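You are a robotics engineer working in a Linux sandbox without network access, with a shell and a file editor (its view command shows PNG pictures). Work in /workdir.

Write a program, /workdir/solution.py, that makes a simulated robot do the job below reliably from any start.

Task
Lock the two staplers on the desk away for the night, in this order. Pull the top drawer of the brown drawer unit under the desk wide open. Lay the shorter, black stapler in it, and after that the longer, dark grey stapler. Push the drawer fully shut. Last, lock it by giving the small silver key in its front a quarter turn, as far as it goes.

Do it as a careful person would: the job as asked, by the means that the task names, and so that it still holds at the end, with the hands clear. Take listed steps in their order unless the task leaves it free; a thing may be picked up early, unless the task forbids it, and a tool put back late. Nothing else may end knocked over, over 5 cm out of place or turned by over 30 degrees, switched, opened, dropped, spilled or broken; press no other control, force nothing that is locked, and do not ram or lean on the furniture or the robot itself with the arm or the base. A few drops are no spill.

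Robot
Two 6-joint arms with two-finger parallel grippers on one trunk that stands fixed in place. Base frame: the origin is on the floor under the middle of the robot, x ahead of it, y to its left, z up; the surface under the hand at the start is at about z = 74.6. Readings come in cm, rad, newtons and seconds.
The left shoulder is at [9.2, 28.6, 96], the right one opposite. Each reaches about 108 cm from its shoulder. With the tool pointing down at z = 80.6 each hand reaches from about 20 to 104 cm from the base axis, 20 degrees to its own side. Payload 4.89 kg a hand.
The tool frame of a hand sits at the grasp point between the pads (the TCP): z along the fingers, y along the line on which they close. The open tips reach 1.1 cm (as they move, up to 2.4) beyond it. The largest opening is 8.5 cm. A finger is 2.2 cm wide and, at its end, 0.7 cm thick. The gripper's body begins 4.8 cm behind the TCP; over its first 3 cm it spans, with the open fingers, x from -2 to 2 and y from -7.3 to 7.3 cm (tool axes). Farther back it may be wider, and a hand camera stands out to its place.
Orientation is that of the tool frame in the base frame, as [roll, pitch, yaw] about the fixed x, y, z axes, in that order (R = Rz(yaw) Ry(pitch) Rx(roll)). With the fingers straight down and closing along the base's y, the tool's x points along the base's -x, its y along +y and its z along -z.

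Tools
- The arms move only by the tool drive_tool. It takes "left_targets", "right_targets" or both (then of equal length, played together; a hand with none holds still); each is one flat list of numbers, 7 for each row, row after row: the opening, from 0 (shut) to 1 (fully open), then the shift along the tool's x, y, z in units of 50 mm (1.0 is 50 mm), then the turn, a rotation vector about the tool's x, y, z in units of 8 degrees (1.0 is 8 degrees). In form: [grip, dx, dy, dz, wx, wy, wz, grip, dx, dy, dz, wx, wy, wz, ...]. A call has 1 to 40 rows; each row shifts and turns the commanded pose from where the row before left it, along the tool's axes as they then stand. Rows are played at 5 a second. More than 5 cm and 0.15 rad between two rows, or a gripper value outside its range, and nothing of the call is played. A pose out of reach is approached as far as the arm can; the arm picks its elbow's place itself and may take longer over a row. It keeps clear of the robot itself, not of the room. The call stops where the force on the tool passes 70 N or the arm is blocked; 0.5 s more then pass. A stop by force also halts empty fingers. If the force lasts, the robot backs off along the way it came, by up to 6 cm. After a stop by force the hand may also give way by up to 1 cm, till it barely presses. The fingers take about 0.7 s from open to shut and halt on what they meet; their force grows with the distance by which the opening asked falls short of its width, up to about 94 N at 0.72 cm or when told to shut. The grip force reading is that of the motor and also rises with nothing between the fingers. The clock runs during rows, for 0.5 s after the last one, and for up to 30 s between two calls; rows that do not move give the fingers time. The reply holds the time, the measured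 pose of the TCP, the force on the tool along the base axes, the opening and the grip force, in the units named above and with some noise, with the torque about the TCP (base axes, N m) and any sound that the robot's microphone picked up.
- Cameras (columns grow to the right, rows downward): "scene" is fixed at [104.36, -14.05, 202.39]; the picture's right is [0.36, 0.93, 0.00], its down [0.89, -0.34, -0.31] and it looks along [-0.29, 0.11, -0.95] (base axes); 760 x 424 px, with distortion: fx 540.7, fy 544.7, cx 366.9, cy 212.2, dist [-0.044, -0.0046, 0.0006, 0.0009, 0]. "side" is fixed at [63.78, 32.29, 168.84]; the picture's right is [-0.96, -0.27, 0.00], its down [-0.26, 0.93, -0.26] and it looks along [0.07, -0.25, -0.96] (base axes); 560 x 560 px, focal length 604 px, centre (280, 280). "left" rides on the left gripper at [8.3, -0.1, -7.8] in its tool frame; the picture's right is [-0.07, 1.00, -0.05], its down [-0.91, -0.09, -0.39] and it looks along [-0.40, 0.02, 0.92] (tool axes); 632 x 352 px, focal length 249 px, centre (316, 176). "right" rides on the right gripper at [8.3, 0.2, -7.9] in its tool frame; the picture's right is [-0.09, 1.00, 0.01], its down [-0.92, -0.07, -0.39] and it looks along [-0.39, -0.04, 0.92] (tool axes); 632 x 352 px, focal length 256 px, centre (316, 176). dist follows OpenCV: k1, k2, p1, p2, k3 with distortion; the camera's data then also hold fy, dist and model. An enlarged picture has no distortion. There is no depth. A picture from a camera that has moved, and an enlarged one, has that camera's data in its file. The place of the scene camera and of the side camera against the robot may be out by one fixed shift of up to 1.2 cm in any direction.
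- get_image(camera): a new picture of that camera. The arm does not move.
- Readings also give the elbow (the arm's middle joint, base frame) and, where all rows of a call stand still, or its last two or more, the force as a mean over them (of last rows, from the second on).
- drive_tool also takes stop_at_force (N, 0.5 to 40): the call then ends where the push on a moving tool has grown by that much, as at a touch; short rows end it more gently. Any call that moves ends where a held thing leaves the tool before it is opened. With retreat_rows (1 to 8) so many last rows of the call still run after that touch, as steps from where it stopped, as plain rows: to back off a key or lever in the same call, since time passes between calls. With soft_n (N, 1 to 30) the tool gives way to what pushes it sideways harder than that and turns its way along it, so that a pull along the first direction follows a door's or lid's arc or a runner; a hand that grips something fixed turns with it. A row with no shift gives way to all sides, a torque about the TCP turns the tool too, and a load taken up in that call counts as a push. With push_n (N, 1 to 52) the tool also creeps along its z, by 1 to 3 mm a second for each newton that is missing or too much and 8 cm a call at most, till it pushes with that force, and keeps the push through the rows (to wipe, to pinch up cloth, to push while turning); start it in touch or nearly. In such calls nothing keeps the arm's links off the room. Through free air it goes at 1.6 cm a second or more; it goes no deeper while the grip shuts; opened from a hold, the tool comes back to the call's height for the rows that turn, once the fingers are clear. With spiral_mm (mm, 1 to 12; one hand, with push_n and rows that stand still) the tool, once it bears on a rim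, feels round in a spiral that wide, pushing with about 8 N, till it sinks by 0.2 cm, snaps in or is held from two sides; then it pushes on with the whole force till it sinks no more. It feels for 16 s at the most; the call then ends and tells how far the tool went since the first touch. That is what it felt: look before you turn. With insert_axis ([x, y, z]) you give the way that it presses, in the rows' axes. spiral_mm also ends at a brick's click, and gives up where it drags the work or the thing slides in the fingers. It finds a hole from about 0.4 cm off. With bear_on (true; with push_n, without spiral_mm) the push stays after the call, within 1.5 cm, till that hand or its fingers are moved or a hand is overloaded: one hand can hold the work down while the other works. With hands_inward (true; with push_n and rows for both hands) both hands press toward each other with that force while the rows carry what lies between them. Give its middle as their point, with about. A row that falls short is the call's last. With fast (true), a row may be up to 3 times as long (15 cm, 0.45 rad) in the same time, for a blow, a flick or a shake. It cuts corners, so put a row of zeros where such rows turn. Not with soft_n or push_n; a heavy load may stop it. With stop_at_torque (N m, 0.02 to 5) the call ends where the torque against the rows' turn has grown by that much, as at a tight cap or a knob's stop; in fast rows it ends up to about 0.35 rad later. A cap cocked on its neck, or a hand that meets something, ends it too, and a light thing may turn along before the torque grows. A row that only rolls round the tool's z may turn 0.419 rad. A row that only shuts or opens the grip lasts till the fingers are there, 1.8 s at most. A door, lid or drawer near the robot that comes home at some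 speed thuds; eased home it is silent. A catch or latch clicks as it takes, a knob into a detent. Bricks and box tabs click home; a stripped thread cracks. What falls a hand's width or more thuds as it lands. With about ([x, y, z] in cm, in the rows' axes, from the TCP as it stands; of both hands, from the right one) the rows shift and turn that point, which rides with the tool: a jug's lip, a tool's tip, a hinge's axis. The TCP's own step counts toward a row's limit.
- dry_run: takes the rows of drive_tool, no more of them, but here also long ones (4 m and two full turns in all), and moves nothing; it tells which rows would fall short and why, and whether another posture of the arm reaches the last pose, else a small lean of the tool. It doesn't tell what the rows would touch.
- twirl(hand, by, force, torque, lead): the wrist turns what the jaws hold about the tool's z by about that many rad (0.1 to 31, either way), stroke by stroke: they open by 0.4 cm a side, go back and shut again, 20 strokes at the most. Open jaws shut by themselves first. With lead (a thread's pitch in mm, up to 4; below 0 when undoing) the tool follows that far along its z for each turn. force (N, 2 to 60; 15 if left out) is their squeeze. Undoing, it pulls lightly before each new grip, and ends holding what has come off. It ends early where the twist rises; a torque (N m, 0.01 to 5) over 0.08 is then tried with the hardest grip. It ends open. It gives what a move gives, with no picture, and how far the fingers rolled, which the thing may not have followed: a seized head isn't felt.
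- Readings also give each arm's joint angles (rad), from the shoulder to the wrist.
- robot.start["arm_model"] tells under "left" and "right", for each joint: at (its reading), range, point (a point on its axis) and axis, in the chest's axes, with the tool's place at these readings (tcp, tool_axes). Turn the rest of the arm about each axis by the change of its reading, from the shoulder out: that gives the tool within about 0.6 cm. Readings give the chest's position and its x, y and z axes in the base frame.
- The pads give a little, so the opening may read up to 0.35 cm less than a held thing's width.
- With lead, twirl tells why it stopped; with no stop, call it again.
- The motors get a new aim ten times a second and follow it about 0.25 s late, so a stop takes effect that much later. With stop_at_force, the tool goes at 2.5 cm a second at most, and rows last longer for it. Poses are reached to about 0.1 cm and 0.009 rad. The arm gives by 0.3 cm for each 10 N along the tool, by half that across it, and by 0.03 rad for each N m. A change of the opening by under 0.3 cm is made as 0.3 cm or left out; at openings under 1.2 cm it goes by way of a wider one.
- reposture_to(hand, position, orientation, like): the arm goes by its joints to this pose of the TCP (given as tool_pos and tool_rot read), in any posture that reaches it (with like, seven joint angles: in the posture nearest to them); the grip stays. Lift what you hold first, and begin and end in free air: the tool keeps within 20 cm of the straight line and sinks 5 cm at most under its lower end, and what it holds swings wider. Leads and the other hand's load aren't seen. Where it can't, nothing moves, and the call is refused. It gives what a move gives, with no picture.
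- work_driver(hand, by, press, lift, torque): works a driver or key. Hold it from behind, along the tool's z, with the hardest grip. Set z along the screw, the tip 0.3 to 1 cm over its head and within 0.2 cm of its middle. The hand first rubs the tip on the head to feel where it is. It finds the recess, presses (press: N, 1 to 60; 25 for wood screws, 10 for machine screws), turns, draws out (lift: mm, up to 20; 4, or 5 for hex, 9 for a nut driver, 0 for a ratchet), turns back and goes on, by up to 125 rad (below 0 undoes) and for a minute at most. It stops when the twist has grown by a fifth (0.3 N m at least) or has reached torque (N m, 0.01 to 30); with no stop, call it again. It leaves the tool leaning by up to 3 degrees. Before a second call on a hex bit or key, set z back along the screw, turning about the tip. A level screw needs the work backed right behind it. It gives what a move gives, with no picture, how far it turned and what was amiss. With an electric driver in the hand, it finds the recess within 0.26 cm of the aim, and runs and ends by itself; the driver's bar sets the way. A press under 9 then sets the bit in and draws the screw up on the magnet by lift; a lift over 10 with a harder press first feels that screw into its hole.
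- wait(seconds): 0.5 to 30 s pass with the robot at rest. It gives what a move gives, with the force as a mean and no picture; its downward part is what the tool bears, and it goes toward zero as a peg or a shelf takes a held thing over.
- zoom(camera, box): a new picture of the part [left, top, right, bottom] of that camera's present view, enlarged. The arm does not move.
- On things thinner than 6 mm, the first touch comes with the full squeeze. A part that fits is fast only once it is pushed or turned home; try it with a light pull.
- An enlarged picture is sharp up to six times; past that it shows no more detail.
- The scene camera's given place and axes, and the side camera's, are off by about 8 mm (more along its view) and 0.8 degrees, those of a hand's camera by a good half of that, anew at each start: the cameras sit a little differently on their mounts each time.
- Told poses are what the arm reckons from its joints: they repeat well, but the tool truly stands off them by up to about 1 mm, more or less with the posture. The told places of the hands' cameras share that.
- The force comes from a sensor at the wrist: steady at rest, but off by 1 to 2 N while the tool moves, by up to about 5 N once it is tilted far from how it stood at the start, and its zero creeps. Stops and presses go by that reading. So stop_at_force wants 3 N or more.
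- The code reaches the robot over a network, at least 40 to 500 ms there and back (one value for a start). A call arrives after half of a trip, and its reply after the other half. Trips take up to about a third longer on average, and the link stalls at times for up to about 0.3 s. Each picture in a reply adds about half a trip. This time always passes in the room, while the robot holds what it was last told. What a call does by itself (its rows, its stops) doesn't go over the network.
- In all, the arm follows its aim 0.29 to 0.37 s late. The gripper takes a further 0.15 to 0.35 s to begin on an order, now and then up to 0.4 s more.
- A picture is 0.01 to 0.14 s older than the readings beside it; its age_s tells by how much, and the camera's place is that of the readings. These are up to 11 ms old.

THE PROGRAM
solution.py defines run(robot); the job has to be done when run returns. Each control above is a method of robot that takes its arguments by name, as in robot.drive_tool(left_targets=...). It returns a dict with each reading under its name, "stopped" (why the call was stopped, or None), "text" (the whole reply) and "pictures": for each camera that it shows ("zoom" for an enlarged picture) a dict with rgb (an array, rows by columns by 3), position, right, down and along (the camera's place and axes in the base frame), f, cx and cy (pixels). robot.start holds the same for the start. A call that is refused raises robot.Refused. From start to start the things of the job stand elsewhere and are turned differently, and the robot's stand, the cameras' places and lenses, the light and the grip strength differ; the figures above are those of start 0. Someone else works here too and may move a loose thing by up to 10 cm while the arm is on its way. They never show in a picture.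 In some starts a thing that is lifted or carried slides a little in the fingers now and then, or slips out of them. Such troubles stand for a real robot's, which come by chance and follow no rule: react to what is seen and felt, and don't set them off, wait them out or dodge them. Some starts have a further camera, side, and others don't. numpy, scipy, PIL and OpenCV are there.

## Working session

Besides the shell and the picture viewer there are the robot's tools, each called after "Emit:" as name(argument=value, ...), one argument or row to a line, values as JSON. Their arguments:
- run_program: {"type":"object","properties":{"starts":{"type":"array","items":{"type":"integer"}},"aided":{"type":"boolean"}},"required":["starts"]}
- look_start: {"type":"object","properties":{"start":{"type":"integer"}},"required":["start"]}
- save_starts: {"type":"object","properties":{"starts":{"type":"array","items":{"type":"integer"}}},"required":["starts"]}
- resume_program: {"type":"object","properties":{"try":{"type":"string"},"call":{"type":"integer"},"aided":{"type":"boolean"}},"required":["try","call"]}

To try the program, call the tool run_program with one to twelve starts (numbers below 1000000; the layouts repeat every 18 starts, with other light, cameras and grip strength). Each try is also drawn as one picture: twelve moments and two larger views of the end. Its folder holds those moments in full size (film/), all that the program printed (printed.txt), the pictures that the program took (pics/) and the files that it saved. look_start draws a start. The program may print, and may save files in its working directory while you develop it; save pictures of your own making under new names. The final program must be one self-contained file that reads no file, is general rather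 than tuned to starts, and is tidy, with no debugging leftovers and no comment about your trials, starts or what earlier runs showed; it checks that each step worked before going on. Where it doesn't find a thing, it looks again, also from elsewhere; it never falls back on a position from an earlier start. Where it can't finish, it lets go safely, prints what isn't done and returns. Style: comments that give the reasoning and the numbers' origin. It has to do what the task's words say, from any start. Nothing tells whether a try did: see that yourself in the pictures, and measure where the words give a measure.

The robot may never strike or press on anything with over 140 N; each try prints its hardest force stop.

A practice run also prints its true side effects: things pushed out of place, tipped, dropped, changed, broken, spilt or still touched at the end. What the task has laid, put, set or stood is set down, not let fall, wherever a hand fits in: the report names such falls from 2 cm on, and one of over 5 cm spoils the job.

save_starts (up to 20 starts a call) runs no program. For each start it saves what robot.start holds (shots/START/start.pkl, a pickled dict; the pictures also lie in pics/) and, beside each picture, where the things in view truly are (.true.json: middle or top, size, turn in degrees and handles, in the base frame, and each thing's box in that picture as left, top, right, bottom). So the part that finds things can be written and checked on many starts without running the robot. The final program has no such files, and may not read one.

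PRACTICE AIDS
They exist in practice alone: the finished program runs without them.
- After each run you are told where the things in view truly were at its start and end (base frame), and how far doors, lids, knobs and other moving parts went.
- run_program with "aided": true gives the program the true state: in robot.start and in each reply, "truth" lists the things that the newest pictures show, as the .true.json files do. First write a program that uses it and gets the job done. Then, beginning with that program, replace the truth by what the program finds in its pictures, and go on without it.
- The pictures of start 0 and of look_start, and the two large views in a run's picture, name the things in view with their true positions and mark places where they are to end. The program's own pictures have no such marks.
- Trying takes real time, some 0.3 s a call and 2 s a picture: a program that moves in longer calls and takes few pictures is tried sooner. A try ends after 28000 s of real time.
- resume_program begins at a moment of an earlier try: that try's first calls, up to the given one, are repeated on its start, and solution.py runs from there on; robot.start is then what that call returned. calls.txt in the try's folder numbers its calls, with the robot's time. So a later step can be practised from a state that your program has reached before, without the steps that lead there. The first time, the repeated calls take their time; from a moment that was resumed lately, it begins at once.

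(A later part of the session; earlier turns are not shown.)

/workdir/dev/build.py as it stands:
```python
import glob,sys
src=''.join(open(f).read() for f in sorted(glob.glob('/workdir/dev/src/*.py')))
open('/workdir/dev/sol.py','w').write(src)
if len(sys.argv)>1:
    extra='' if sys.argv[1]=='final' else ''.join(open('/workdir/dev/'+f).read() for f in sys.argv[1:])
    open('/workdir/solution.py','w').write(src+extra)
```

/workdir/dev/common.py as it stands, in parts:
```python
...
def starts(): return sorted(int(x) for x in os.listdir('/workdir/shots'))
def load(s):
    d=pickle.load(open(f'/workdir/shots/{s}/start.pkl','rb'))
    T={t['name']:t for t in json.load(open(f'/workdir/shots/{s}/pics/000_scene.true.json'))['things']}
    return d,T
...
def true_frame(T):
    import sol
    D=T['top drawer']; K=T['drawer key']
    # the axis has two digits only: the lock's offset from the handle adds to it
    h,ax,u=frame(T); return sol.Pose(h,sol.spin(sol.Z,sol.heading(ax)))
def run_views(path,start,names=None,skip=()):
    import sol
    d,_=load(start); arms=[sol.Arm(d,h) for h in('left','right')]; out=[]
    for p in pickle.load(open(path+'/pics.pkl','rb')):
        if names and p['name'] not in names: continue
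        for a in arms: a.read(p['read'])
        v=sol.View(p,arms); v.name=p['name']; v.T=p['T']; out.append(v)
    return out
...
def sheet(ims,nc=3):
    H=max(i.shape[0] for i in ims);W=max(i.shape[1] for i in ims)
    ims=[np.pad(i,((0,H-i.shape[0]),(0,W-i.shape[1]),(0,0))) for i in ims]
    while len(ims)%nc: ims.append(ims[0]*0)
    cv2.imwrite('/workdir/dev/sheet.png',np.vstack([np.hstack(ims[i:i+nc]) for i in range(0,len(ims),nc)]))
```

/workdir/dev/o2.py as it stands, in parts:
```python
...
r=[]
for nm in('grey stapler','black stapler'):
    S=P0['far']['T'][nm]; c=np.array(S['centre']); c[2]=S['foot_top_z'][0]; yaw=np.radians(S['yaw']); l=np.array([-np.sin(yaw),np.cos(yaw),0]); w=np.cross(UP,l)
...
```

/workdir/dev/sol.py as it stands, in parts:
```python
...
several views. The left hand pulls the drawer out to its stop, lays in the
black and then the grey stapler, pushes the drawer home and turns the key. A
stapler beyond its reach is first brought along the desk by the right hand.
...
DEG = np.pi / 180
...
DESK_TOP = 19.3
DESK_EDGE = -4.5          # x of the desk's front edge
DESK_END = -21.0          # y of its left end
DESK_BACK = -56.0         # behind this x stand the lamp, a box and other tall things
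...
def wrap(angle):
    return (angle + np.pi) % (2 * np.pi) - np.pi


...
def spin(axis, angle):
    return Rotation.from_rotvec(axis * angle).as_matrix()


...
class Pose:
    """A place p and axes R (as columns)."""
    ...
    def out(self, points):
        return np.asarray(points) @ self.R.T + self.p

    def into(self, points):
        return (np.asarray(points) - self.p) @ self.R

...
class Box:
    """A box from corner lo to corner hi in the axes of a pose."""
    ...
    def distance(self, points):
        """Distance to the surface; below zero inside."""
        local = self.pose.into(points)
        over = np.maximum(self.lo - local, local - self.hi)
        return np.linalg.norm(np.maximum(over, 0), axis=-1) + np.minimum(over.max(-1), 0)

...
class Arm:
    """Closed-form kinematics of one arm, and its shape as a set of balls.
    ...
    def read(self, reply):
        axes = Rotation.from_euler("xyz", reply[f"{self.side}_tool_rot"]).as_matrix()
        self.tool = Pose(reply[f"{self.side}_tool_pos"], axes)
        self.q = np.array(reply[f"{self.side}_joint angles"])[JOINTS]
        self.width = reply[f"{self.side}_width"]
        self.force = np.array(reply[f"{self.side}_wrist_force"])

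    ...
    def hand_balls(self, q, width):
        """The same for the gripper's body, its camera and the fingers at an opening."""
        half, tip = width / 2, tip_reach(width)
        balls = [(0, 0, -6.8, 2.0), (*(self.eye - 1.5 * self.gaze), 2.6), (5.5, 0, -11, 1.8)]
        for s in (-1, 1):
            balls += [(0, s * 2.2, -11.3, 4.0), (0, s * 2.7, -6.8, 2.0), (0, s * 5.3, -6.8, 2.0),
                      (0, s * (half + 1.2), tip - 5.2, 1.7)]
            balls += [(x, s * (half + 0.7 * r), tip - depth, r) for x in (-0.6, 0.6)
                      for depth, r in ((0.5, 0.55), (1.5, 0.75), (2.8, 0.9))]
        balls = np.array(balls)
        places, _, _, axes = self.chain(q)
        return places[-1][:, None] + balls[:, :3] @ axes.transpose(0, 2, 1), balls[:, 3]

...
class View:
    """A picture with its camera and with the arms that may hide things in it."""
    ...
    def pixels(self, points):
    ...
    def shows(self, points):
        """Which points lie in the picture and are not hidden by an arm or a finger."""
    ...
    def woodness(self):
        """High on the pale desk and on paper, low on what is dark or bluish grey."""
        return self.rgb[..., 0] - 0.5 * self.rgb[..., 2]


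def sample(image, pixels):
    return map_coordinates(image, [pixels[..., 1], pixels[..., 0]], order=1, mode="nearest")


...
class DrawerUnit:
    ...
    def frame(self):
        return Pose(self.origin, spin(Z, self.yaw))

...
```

View /workdir/dev/sheet.png

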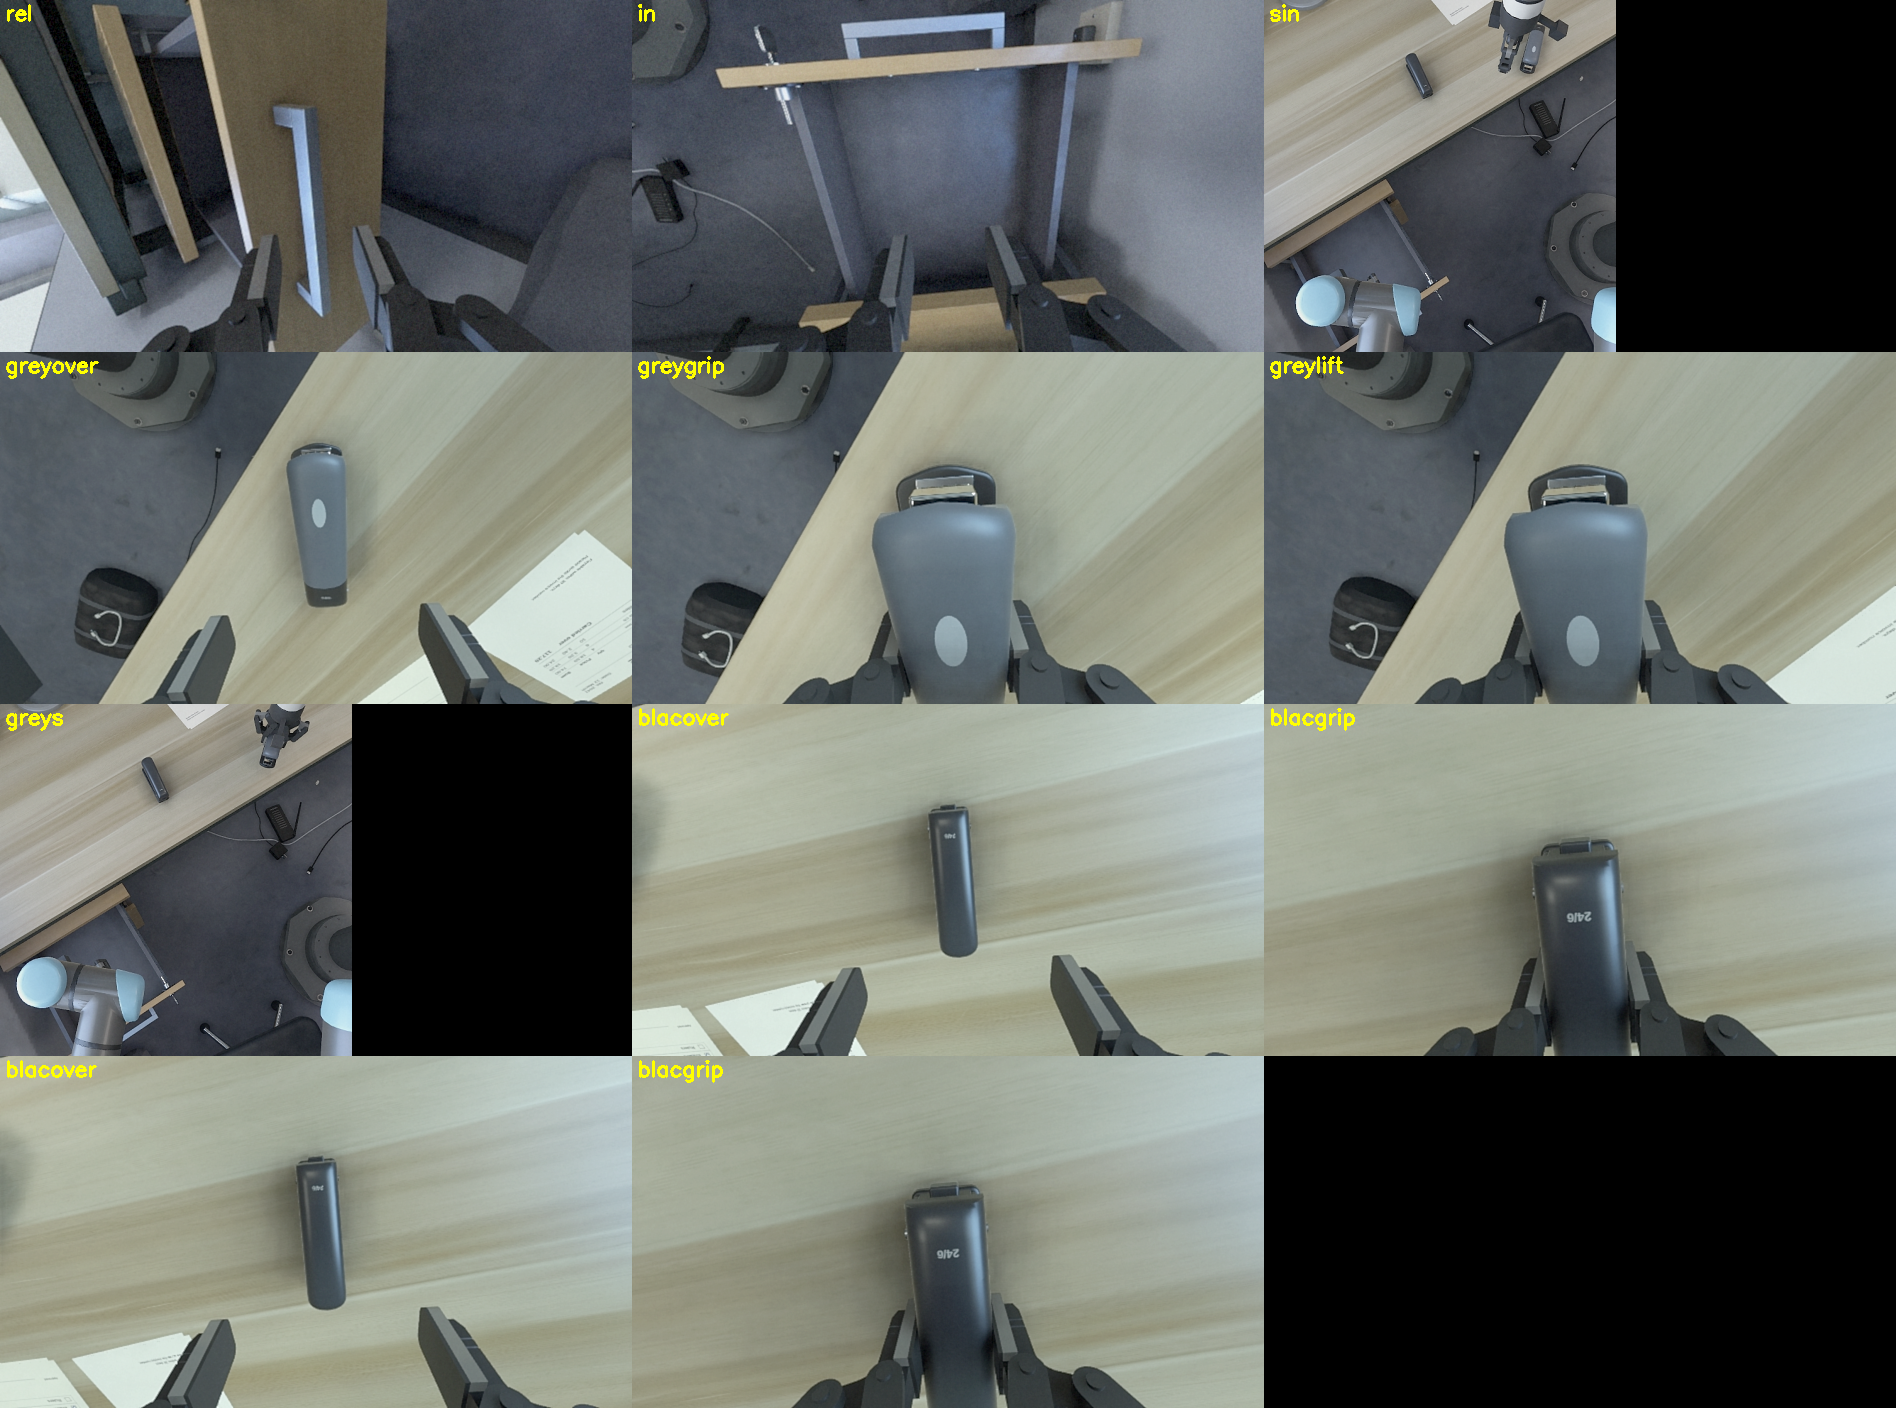

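```bash
cd /workdir/dev && cat > src/e_stapler.py <<'E'

# ---------------------------------------------------------------- the staplers

@dataclass(frozen=True)
class Kind:
    """A stapler's build, measured in close pictures; x runs from its middle to its nose."""
    name: str
    grip: float     # what the opening reads with the lever's sides between the pads
    hinge: float    # x of the lever's hinge
    hull: tuple     # corners of its convex hull as (x, half the width, height)

    @property
    def size(self):
        """Half the length, half the width, and the height."""
        return np.abs(self.hull).max(0)


BLACK = Kind("black stapler", 3.15, -4.7,
             ((-5.7, 1.6, 0), (4.8, 1.7, 0), (5.7, 1.0, 0.5),
              (-5.4, 1.45, 4.0), (4.5, 1.4, 5.2), (5.5, 0.9, 4.8)))
GREY = Kind("grey stapler", 3.88, -5.7,
            ((-6.7, 2.0, 0), (5.8, 2.1, 0), (6.8, 1.2, 0.5), (-6.9, 1.7, 3.4),
             (-4.0, 1.7, 4.8), (4.8, 1.6, 5.7), (5.7, 1.95, 4.8)))


@dataclass
class Stapler:
    kind: Kind
    place: np.ndarray   # the point of the desk under its middle
    yaw: float
    side: int = 0       # 0 upright, else on its left or right side
    score: float = 0.0

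    @property
    def pose(self):
        """Level axes at its place, with x toward its nose."""
        return Pose(self.place, spin(Z, self.yaw))

    def hull(self):
        """Its hull's corners in the axes of its pose."""
        x, y, z = np.vstack([self.kind.hull, np.multiply(self.kind.hull, (1, -1, 1))]).T
        if self.side:
            y, z = self.side * (z - z.max() / 2), y + y.max()
        return np.stack([x, y, z], axis=1)

    def box(self):
        return Box(self.hull().min(0), self.hull().max(0), self.pose)

    def gap_to(self, other):
        """Roughly, the free distance between the two."""
        reach = self.kind.size[0] - self.kind.size[1]
        spine = self.pose.out(np.linspace((-reach, 0, 2), (reach, 0, 2), 9))
        return other.box().distance(spine).min() - self.kind.size[1]

    def shift_to(self, other):
        """How far its ends lie from those of another sighting, whichever is the nose."""
        ends = [s.pose.out(np.outer((-1, 1), self.kind.size[0] * X)) for s in (self, other)]
        return min(np.linalg.norm(ends[0] - ends[1][::way], axis=1).max() for way in (1, -1))


class DeskMap:
    """One view's dark shapes on the desk, seen from above, and the staplers among them."""

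    CELL = 0.2
    HEIGHT = 2.7   # of the map's plane over the desk: half a stapler, for the least parallax

    def __init__(self, view, frame):
        self.frame = frame
        self.corner = np.array([DESK_BACK - 5, DESK_END, DESK_TOP + self.HEIGHT])
        self.eye = frame.into(view.camera.p) - self.corner
        x, y = np.mgrid[:DESK_EDGE + 3 - self.corner[0]:self.CELL, :160:self.CELL]
        grid = frame.out(np.stack([x, y, 0 * x], axis=-1) + self.corner)
        seen = view.shows(grid)
        wood = cv2.GaussianBlur(sample(view.woodness(), view.pixels(grid)), (0, 0), 0.7)
        # The bare desk's level is what is left when all smaller than a stapler is closed over.
        level = self.morph(cv2.medianBlur(wood, 5), cv2.MORPH_CLOSE, 14, 14)
        dark = wood < 0.55 * np.maximum(level, 50)
        # Near the edge, dark strips longer than both staplers together are the floor.
        floor = (dark | ~seen) & (x + self.corner[0] > DESK_EDGE - 8)
        floor = self.morph(floor.astype(np.uint8), cv2.MORPH_OPEN, 0, 30)
        self.seen = seen & (self.morph(floor, cv2.MORPH_DILATE, 1, 0) == 0)
        # Highlights leave holes in the shapes; pens and print are thinner than a stapler.
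        dark = self.morph((dark & self.seen).astype(np.uint8), cv2.MORPH_CLOSE, 1.6, 1.6)
        self.dark = (self.morph(dark, cv2.MORPH_OPEN, 1.2, 1.2) > 0) & self.seen

    def morph(self, image, operation, deep, wide):
        kernel = np.ones([round(size / self.CELL) | 1 for size in (deep, wide)], np.uint8)
        return cv2.morphologyEx(image, operation, kernel)

    def scored(self, stapler):
        """The stapler with its score: the overlap over the union of its outline and the dark."""
        points = self.frame.into(stapler.pose.out(stapler.hull())) - self.corner
        rays = points - self.eye
        cells = (self.eye - rays * self.eye[2] / np.minimum(rays[:, 2:], -1))[:, :2] / self.CELL
        lo = np.clip(cells.min(0) - 6, 0, self.dark.shape).astype(int)
        hi = np.clip(cells.max(0) + 7, 0, self.dark.shape).astype(int)
        if (hi - lo).min() < 5:
            return replace(stapler, score=0.0)
        outline = cv2.convexHull((16 * (cells - lo)[:, ::-1]).astype(np.int32))
        zones = np.zeros(hi - lo, np.uint8)
        cv2.polylines(zones, [outline], True, 1, thickness=10, shift=4)   # a rim of 1 cm
        cv2.fillConvexPoly(zones, outline, 2, shift=4)
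        window = np.s_[lo[0]:hi[0], lo[1]:hi[1]]
        _, rim, overlap = np.bincount(zones[self.dark[window]], minlength=3)
        shown = np.count_nonzero(zones[self.seen[window]] == 2)
        # What is hidden counts against it by a third, so that a glimpse does not pass for a stapler.
        hidden = max(cv2.contourArea(outline) / 16**2 - shown, 0)
        return replace(stapler, score=overlap / (shown + rim + hidden / 3 + 1))

    def refined(self, stapler):
        """Climb to the best score nearby, in ever smaller steps."""
        best = self.scored(stapler)
        for step in (0.8, 0.4, 0.2, 0.1):
            while True:
                axes = best.pose.R
                trial = max((self.scored(replace(best, place=best.place + axes @ (dx, dy, 0),
                                                 yaw=best.yaw + turn / 5))
                             for dx, dy, turn in step * np.vstack([np.eye(3), -np.eye(3)])), key=score)
                if trial.score <= best.score:
                    break
                best = trial
        return best

    def candidates(self, kind):
        """The best few fits of one kind to each dark shape of about the right size."""
        count, labels, stats, _ = cv2.connectedComponentsWithStats(self.dark.astype(np.uint8))
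        found = []
        for label in range(1, count):
            if not 20 < stats[label, cv2.CC_STAT_AREA] * self.CELL**2 < 300:   # half of one to both
                continue
            core = self.morph((labels == label).astype(np.uint8), cv2.MORPH_ERODE, 1.2, 1.2)
            seeds = [self.scored(Stapler(kind, self.frame.out(self.corner + (*xy, -self.HEIGHT)), yaw))
                     for xy in np.argwhere(core[::6, ::6]) * 6 * self.CELL
                     for yaw in np.arange(0, 180, 20) * DEG]
            for _ in range(3):
                seeds = [seed for seed in seeds if seed.score > 0.45]
                if not seeds:
                    break
                top = max(seeds, key=score)
                seeds = [seed for seed in seeds if seed.shift_to(top) > 4]
                top = self.refined(top)
                found += [self.refined(replace(top, yaw=top.yaw + flip, side=side))
                          for flip in (0, np.pi) for side in (0, 1, -1)]
        return found

    def staplers(self, kinds):
        """The staplers that explain the dark shapes best, at most one of each kind."""
        def worth(choice):
            if len(choice) == 2 and choice[0].gap_to(choice[1]) < -1:
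                return -1
            # A stapler stands upright unless the picture clearly says otherwise.
            return sum(s.score - 0.04 * abs(s.side) - 0.7 for s in choice)

        choices = product(*([None, *self.candidates(kind)] for kind in kinds))
        return max(([s for s in choice if s] for choice in choices), key=worth)


def score(stapler):
    return stapler.score

E
python3 build.py
cat > t_stap.py <<'E'
from common import *
import sol,time
from sol import *
def true_stapler(T,kind):
    S=T[kind.name]; c=np.array(S['centre'],float); c[2]=S['foot_top_z'][0]
    return Stapler(kind,c,np.radians(S['yaw']+90))
def err(s,T):
    t=true_stapler(T,s.kind); e=t.pose.into(s.place)
    return '%s%s %.2f (%.1f,%.1f,%.0f)'%(s.kind.name[0],'SIDE' if s.side else '',s.score,e[0],e[1],wrap(s.yaw-t.yaw)/DEG)
def mapim(M,v,S=()):
    x,y=np.mgrid[:M.dark.shape[0],:M.dark.shape[1]]*M.CELL; G=M.frame.out(np.stack([x,y,0*x],-1)+M.corner); px=v.pixels(G).astype(np.float32)
    im=cv2.remap(v.rgb.astype(np.uint8)[:,:,::-1].copy(),px[...,0],px[...,1],cv2.INTER_LINEAR); im[~M.seen]=im[~M.seen]//2+np.array([0,0,60],np.uint8)
    cs,_=cv2.findContours(M.dark.astype(np.uint8),cv2.RETR_LIST,cv2.CHAIN_APPROX_NONE); cv2.drawContours(im,cs,-1,(0,255,255),1)
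    for s in S:
        r=M.frame.into(s.pose.out(s.hull()))-M.corner-M.eye; c=(M.eye-r*M.eye[2]/r[:,2:])[:,:2]/M.CELL
        cv2.polylines(im,[cv2.convexHull((16*c[:,::-1]).astype(np.int32))],True,(0,0,255) if s.kind is BLACK else (0,255,0),1,shift=4)
    return im
if __name__=='__main__':
    ims=[]
    for s in [int(a) for a in sys.argv[1:]] or starts():
        d,T=load(s);F=true_frame(T);F.p[2]=T['black stapler']['foot_top_z'][0]-DESK_TOP;arms=[Arm(d,h) for h in('left','right')]; o=[];t=time.time()
        for c in('scene','side','left','right'):
            v=View(d['pictures'][c],arms);M=DeskMap(v,F);S=M.staplers([BLACK,GREY]); o.append(c[:2]+': '+' '.join(err(x,T) for x in S)); ims.append(mapim(M,v,S))
        print(s,' | '.join(o),'%.1fs'%(time.time()-t))
    if sys.argv[1:]: sheet(ims,2)
E
python3 t_stap.py
```

```text
0 sc: b 0.94 (-1.6,-1.6,0) g 0.81 (-0.6,1.9,-175) | si: b 0.94 (0.2,0.2,3) | le:  | ri: b 0.92 (-0.1,-0.6,3) g 0.93 (0.2,-0.2,-0) 2.1s
1 sc: b 0.91 (0.5,-2.5,1) g 0.89 (1.9,-1.1,-7) | si: b 0.95 (0.2,-1.2,1) g 0.92 (0.4,-1.2,-180) | le:  | ri: b 0.92 (-0.3,-0.3,-1) g 0.91 (-0.2,-0.4,1) 3.2s
2 sc: b 0.93 (-0.8,0.4,-179) g 0.92 (-0.4,0.2,2) | si: b 0.87 (1.4,-0.3,-2) g 0.87 (2.1,-1.2,-4) | le: b 0.86 (0.9,0.3,2) | ri: b 0.92 (0.2,0.9,-1) g 0.93 (0.1,0.4,1) 3.5s
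3 sc: b 0.80 (-97.0,-9.7,-72) g 0.75 (109.4,-6.0,81) | si: b 0.93 (1.6,4.9,-1) g 0.88 (-5.4,-2.6,4) | le: b 0.93 (-46.4,15.7,122) g 0.87 (95.2,-17.8,27) | ri: b 0.89 (-0.4,-0.8,-1) gSIDE 0.78 (81.8,-42.7,43) 4.1s
4 sc: b 0.95 (0.5,-0.5,2) g 0.92 (-0.7,-0.2,-179) | si: b 0.88 (-0.5,-0.6,-2) g 0.88 (0.1,0.8,1) | le: b 0.92 (-0.1,0.0,-1) | ri: b 0.90 (-22.8,74.8,-50) g 0.82 (0.3,-0.7,-0) 4.1s
5 sc: b 0.90 (1.0,0.5,2) g 0.93 (0.5,-0.5,0) | si: b 0.84 (0.7,-0.3,0) g 0.91 (-0.6,0.5,-3) | le:  | ri: b 0.92 (0.2,0.1,-1) g 0.93 (0.1,0.1,-0) 2.3s
6 sc: b 0.93 (-0.3,-1.0,1) g 0.89 (0.6,0.6,-178) | si: b 0.91 (0.3,-0.2,1) g 0.87 (-0.2,0.3,3) | le:  | ri: b 0.87 (-1.1,-0.1,-179) g 0.86 (0.7,-1.1,1) 4.3s
7 sc: b 0.92 (-2.3,-1.6,1) g 0.91 (-1.6,-1.5,-0) | si: b 0.89 (1.6,-1.0,-2) g 0.88 (2.0,-1.3,-1) | le:  | ri: b 0.95 (-1.1,-0.5,1) g 0.73 (0.2,-0.2,1) 4.6s
8 sc: b 0.94 (0.4,-1.3,1) g 0.83 (1.1,-1.8,180) | si: g 0.92 (-1.8,-0.4,2) | le:  | ri: b 0.92 (0.9,0.2,2) g 0.93 (0.4,0.2,1) 1.7s
9 sc: b 0.94 (1.7,-1.2,179) g 0.89 (-0.3,2.4,-2) | si: b 0.91 (0.0,-1.7,4) g 0.90 (1.9,1.4,3) | le: b 0.88 (-0.7,0.4,1) g 0.91 (0.1,-0.2,-1) | ri: b 0.87 (-0.5,0.4,-3) g 0.87 (-0.1,-0.4,2) 3.6s
10 sc: b 0.84 (5.0,16.1,67) | si: gSIDE 0.93 (1.3,-0.8,11) | le:  | ri: b 0.86 (-0.1,-0.1,-1) g 0.91 (0.5,-0.2,2) 2.3s
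11 sc: b 0.94 (-0.5,-1.7,0) g 0.94 (-0.3,1.0,0) | si: b 0.86 (-0.4,1.4,3) g 0.88 (0.7,-1.3,2) | le:  | ri: b 0.72 (17.7,7.4,-91) g 0.89 (0.3,0.3,2) 3.4s
12 sc: b 0.91 (0.3,1.8,0) g 0.85 (-1.1,0.9,179) | si: b 0.90 (-1.4,50.5,-27) g 0.70 (-21.0,-48.3,26) | le:  | ri: b 0.91 (0.7,1.1,2) g 0.89 (0.7,0.0,1) 3.1s
13 sc: b 0.90 (-2.1,-0.1,4) | si: g 0.90 (-2.3,-1.9,2) | le: bSIDE 0.77 (-0.0,-1.2,1) | ri: b 0.88 (0.1,-0.6,-5) g 0.92 (1.0,-0.3,0) 1.7s
14 sc: b 0.96 (0.1,-0.9,1) g 0.91 (1.6,-0.5,-0) | si:  | le: b 0.90 (0.5,-0.1,2) | ri: b 0.92 (0.2,0.1,2) g 0.88 (0.5,0.1,3) 2.9s
15 sc: b 0.94 (-1.1,1.1,1) g 0.92 (-0.7,-1.4,1) | si: g 0.91 (1.3,0.6,2) | le:  | ri: b 0.88 (0.0,0.3,-1) g 0.88 (-0.2,-0.1,3) 2.5s
16 sc: b 0.95 (0.8,0.5,0) | si: b 0.91 (-0.7,0.8,-2) g 0.82 (1.3,0.5,-3) | le:  | ri: b 0.89 (-0.2,0.6,-1) 3.1s
17 sc: b 0.84 (-0.7,-2.6,-1) g 0.89 (1.9,2.8,178) | si: b 0.85 (-4.4,-1.5,-1) g 0.87 (5.9,2.0,2) | le:  | ri: b 0.88 (-0.3,0.6,-2) g 0.77 (-1.6,-1.5,-165) 2.2s
18 sc: b 0.95 (-1.2,0.4,-1) g 0.93 (1.4,0.5,-0) | si: b 0.83 (-0.3,-0.8,178) g 0.84 (0.1,0.5,3) | le: b 0.89 (0.2,-0.1,-1) | ri: b 0.87 (-0.4,-1.6,5) g 0.90 (-0.1,0.3,1) 4.1s
19 sc: b 0.93 (-1.5,0.0,-0) g 0.91 (-1.3,-1.2,1) | si: b 0.85 (-1.6,-0.8,1) g 0.90 (-0.8,-2.0,3) | le:  | ri: b 0.91 (0.1,0.5,0) g 0.86 (-0.2,0.4,1) 3.1s
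20 sc: b 0.86 (-1.1,0.6,2) g 0.95 (-1.0,0.6,2) | si: b 0.81 (1.1,0.4,-1) g 0.88 (1.3,0.2,-1) | le: b 0.92 (-0.4,1.3,-2) g 0.74 (-25.9,-57.5,12) | ri: b 0.93 (-0.0,0.1,-2) 2.8s
21 sc: b 0.95 (1.0,1.1,1) g 0.88 (-1.8,-0.4,-1) | si: b 0.93 (0.2,2.4,1) g 0.76 (-1.7,-2.3,19) | le:  | ri: b 0.90 (0.1,0.2,4) g 0.85 (-0.3,-0.1,4) 2.6s
22 sc: b 0.92 (0.3,-1.6,1) g 0.93 (-1.3,0.6,-0) | si: b 0.92 (0.0,0.7,-2) g 0.92 (0.8,-0.5,-0) | le: b 0.91 (-0.7,0.1,-1) | ri: b 0.88 (8.9,14.6,132) 2.5s
23 sc: b 0.91 (1.6,0.8,0) g 0.85 (1.2,-2.0,2) | si: b 0.83 (0.8,0.3,-3) g 0.89 (0.7,-0.5,-7) | le:  | ri: b 0.95 (0.1,0.1,-1) g 0.93 (0.2,0.1,-1) 3.9s
24 sc: b 0.93 (-0.6,-2.6,1) | si: b 0.91 (-0.5,-1.1,-2) g 0.89 (1.6,1.1,3) | le:  | ri: b 0.90 (0.6,-0.8,2) g 0.88 (0.5,0.7,1) 2.8s
25 sc: b 0.94 (-0.2,-1.2,0) g 0.92 (-0.2,-1.4,-1) | si: b 0.93 (0.8,1.7,3) g 0.92 (1.0,1.5,-0) | le:  | ri: b 0.95 (0.3,-0.3,1) g 0.93 (1.2,0.0,-1) 2.7s
26 sc: b 0.93 (-1.0,-1.3,-176) g 0.88 (-0.2,-1.7,2) | si: b 0.93 (-0.9,0.5,1) g 0.88 (-0.9,-0.4,2) | le: b 0.83 (1.7,-0.0,-3) g 0.78 (46.2,-65.1,114) | ri: b 0.80 (0.4,0.4,2) g 0.94 (0.2,0.4,-1) 3.6s
27 sc: b 0.86 (0.2,-0.6,-0) g 0.92 (0.0,0.0,-1) | si: b 0.86 (-1.7,-1.7,-2) g 0.90 (1.7,-1.0,1) | le: bSIDE 0.94 (0.1,-1.1,-2) g 0.90 (-0.2,0.5,0) | ri: b 0.90 (0.4,0.3,-1) g 0.90 (-0.3,-0.2,-1) 4.4s
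28 sc: b 0.85 (-0.2,1.3,-177) | si: b 0.87 (3.0,-2.6,1) g 0.91 (0.8,3.8,1) | le:  | ri: b 0.90 (-0.6,0.5,-1) g 0.90 (0.2,-0.8,0) 2.4s
29 sc: b 0.93 (2.3,-0.7,-1) g 0.91 (-2.5,0.7,-1) | si: b 0.85 (3.7,2.4,2) g 0.86 (-3.2,-2.0,2) | le:  | ri: b 0.83 (-49.4,28.5,-177) g 0.88 (0.9,-0.0,2) 3.6s
30 sc: b 0.91 (0.2,0.8,1) g 0.88 (-0.4,0.0,1) | si: b 0.91 (0.5,-0.9,0) g 0.88 (1.1,-1.5,2) | le:  | ri: g 0.80 (0.7,-0.2,-4) 3.3s
31 sc: b 0.75 (17.5,28.1,-142) | si: b 0.87 (0.5,1.3,7) g 0.89 (-0.6,0.2,1) | le: bSIDE 0.87 (-0.6,1.5,0) | ri: bSIDE 0.75 (20.0,29.5,53) g 0.91 (0.5,0.2,0) 2.8s
32 sc: b 0.92 (-0.7,-0.7,1) | si: b 0.72 (-0.2,0.1,175) g 0.89 (0.5,1.7,2) | le: b 0.87 (-1.8,-0.7,2) | ri: b 0.91 (-0.1,-1.1,4) g 0.81 (-0.0,-0.2,7) 3.4s
33 sc: b 0.92 (0.2,-1.2,179) g 0.94 (1.2,0.6,1) | si: b 0.90 (-2.0,-0.9,0) g 0.87 (1.8,-2.0,-2) | le: b 0.88 (-0.2,0.3,-1) g 0.89 (0.5,0.6,1) | ri: bSIDE 0.76 (-57.8,-52.4,-173) g 0.93 (0.1,-1.3,2) 4.4s
34 sc:  | si: b 0.90 (-0.2,-0.5,2) | le:  | ri: b 0.89 (0.4,1.1,-2) 2.7s
35 sc: b 0.86 (1.6,0.2,-180) g 0.88 (-1.1,-0.3,180) | si: bSIDE 0.78 (-24.7,-39.1,-10) | le:  | ri: b 0.87 (-1.2,0.1,-2) g 0.88 (1.2,0.3,2) 1.9s
36 sc: b 0.96 (1.3,-2.7,-1) g 0.93 (-3.1,1.4,0) | si: b 0.95 (0.7,-1.5,0) g 0.85 (-1.3,0.7,1) | le: b 0.88 (17.0,9.9,-169) | ri: b 0.91 (0.0,-1.3,2) g 0.94 (-0.7,0.8,-1) 4.0s
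51 sc: b 0.95 (-0.3,-0.4,-180) g 0.91 (0.6,0.3,-1) | si: b 0.91 (-0.3,0.1,4) g 0.90 (0.3,-0.4,-1) | le: b 0.90 (0.1,0.4,-0) g 0.90 (0.0,0.3,0) | ri: b 0.90 (0.4,-0.4,-1) g 0.90 (0.2,0.1,-2) 4.0s
```

```bash
cd /workdir/dev && python3 t_stap.py 3 10 12 >/dev/null; cp sheet.png s1.png; python3 t_stap.py 22 34 36 > /dev/null
```

```text
(no output)
```

View /workdir/dev/s1.png

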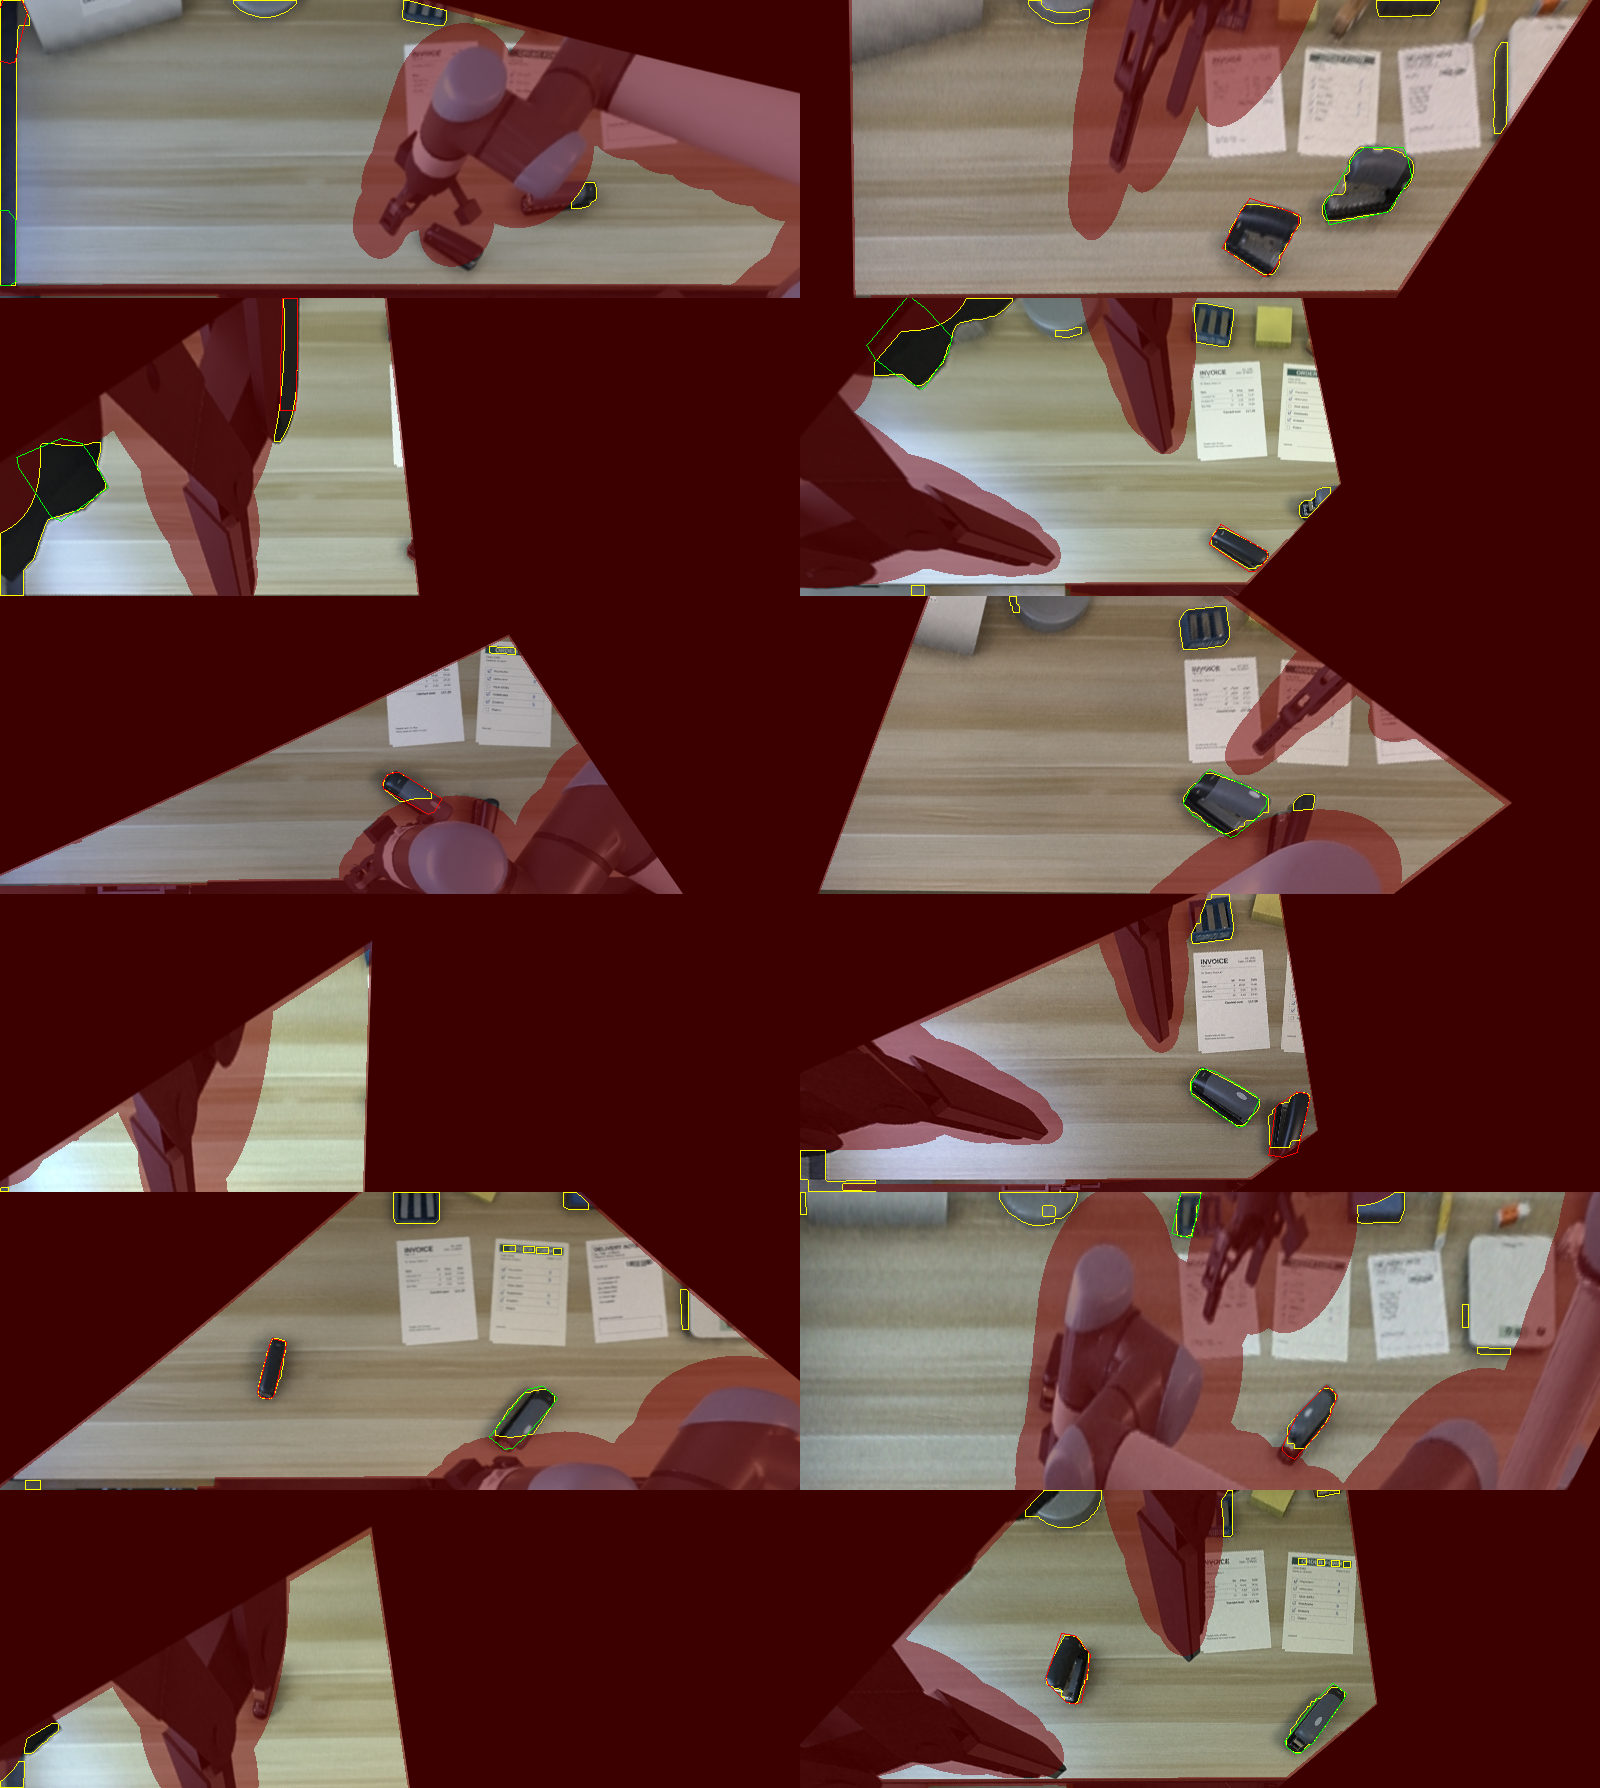

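View /workdir/dev/sheet.png

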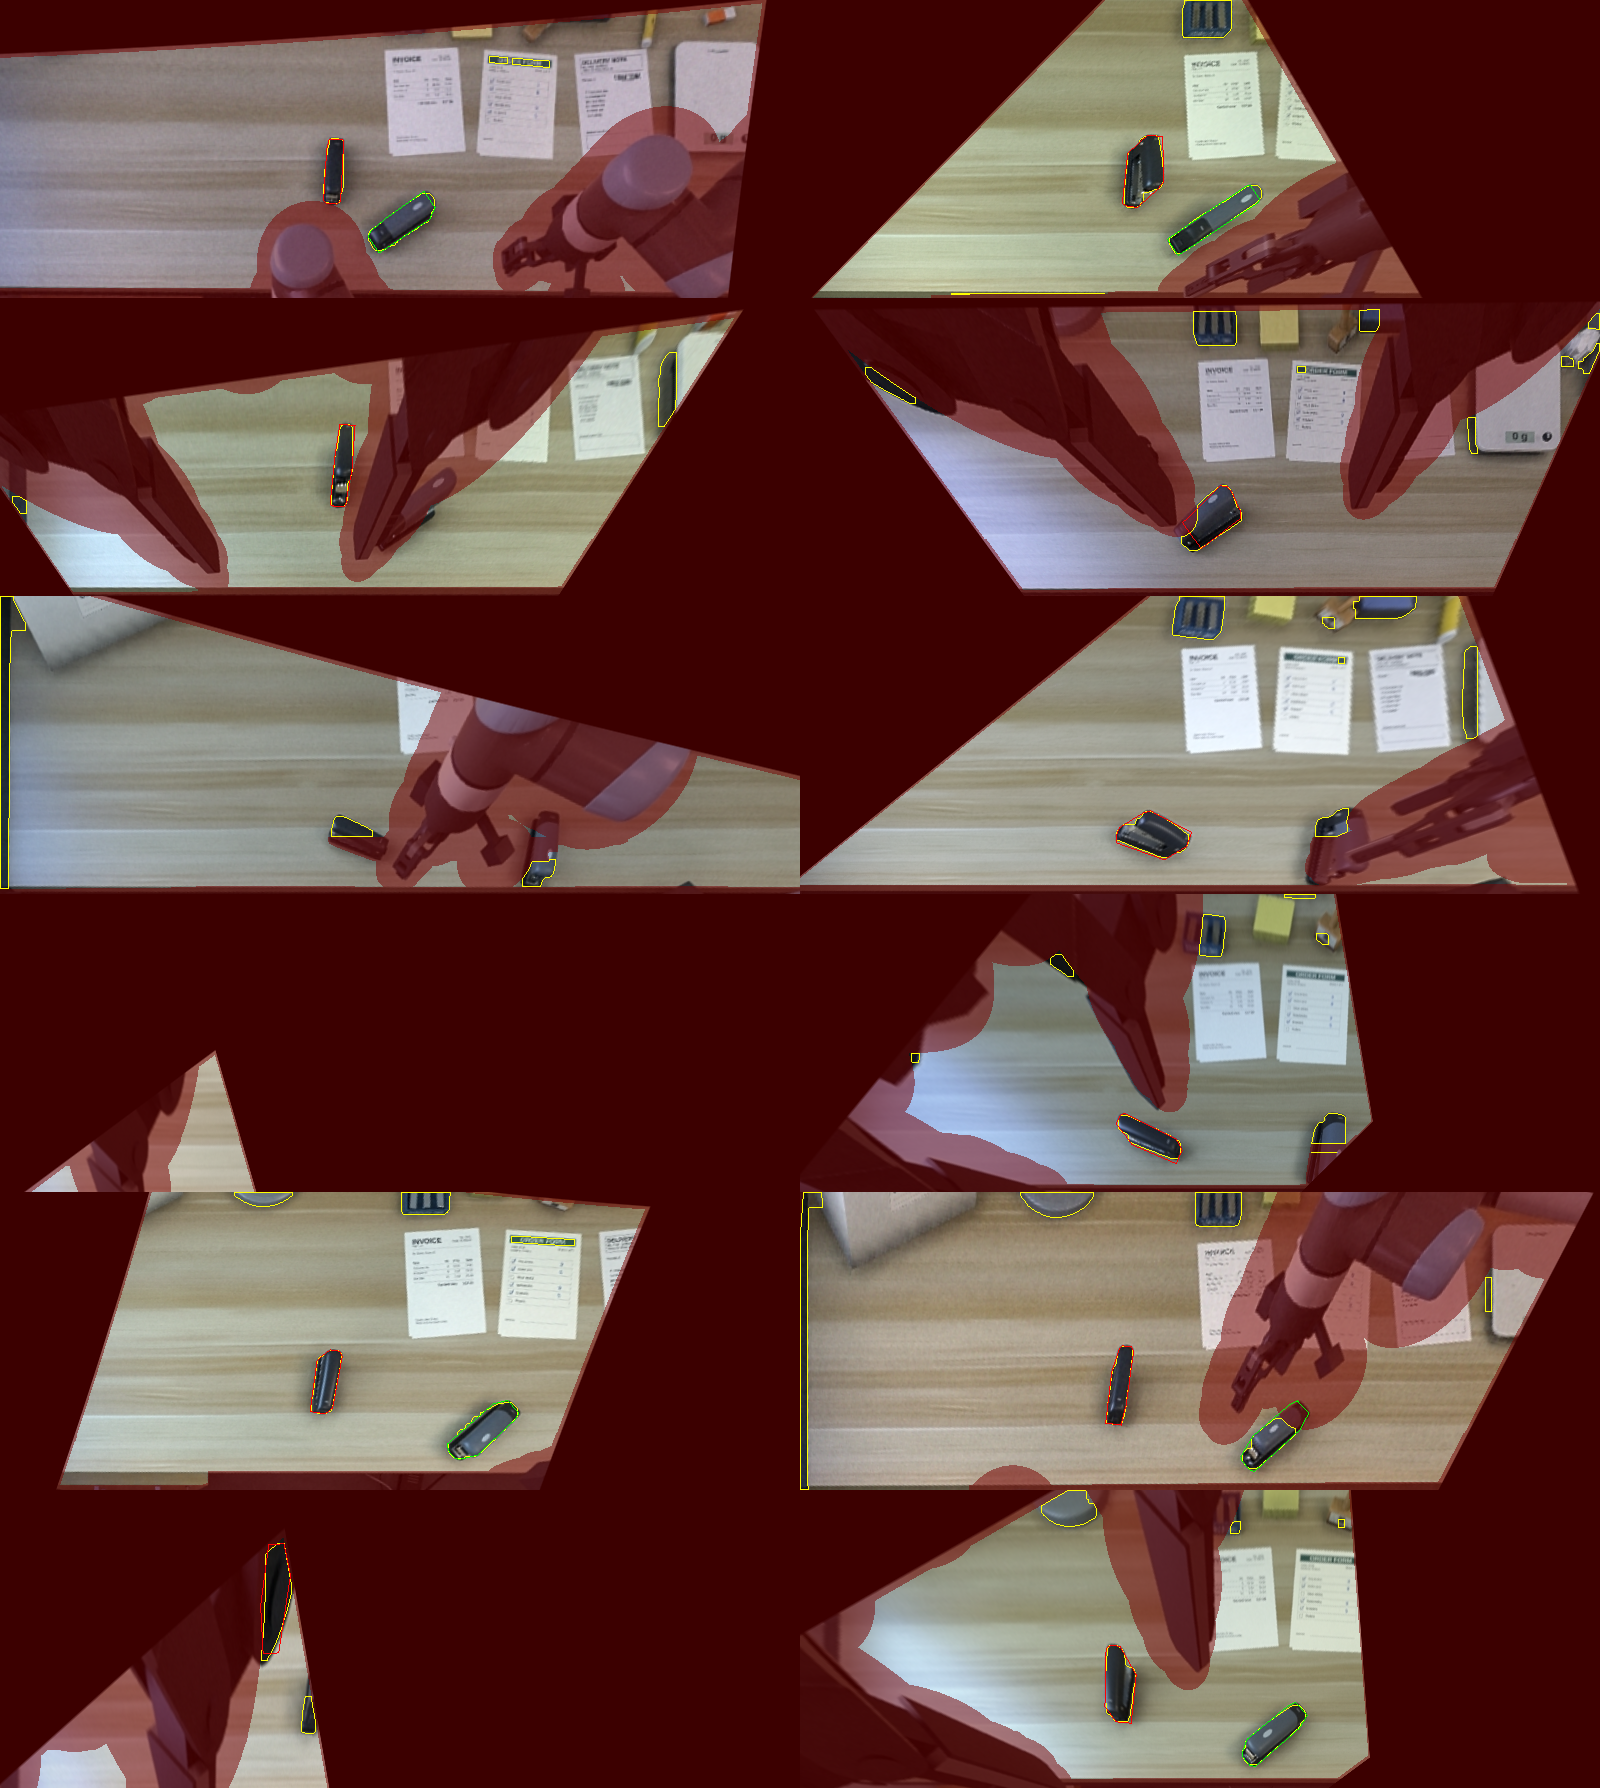

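```bash
cd /workdir/dev && python3 - <<'E'
p='src/b_arm.py'; s=open(p).read()
old=s[s.index("        balls = [(0, 0, -6.8, 2.0)"):s.index("        balls = np.array(balls)")]
new='''        balls = [(*(self.eye - 1.5 * self.gaze), 2.6), (5.5, 0, -11, 1.8)]
        for s in (-1, 1):
            balls += [(0, s * 2.2, -11.3, 4.0), (0, s * 1.4, -6.8, 2.2)]
            for x in (-1, 1):
                balls += [(x, s * (half / 2 + 3.6), -6.6, 1.7), (x, s * (half + 1.3), tip - 5.6, 1.4)]
                balls += [(0.6 * x, s * (half + 0.7 * r), tip - depth, r)
                          for depth, r in ((0.5, 0.55), (1.5, 0.75), (2.6, 0.9), (3.9, 1.0))]
'''
s=s.replace(old,new); open(p,'w').write(s)
E
python3 build.py
cat > t_mask.py <<'E'
from common import *
from sol import *
def maskim(v):
    H,W=v.rgb.shape[:2]; y,x=np.mgrid[:H,:W]; P=v.camera.out(np.stack([(x-v.centre[0])/v.focal[0],(y-v.centre[1])/v.focal[1],1+0*x],-1)*30)
    im=(255*(v.rgb/255)**.6).astype(np.uint8)[:,:,::-1].copy(); cs,_=cv2.findContours(v.shows(P).astype(np.uint8),cv2.RETR_LIST,cv2.CHAIN_APPROX_NONE); cv2.drawContours(im,cs,-1,(0,0,255),1); return im
if __name__=='__main__':
    ims=[]
    for s,c in((3,'left'),(3,'right'),(22,'right'),(36,'left'),(12,'right'),(34,'right'),(4,'right')):
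        d,T=load(s);arms=[Arm(d,h) for h in('left','right')]; ims.append(maskim(View(d['pictures'][c],arms)))
    ims+=[maskim(v) for v in run_views('../runs/004_start0',0,['greygrip','shutf'])]
    sheet(ims)
E
python3 t_mask.py
```

```text
(no output)
```

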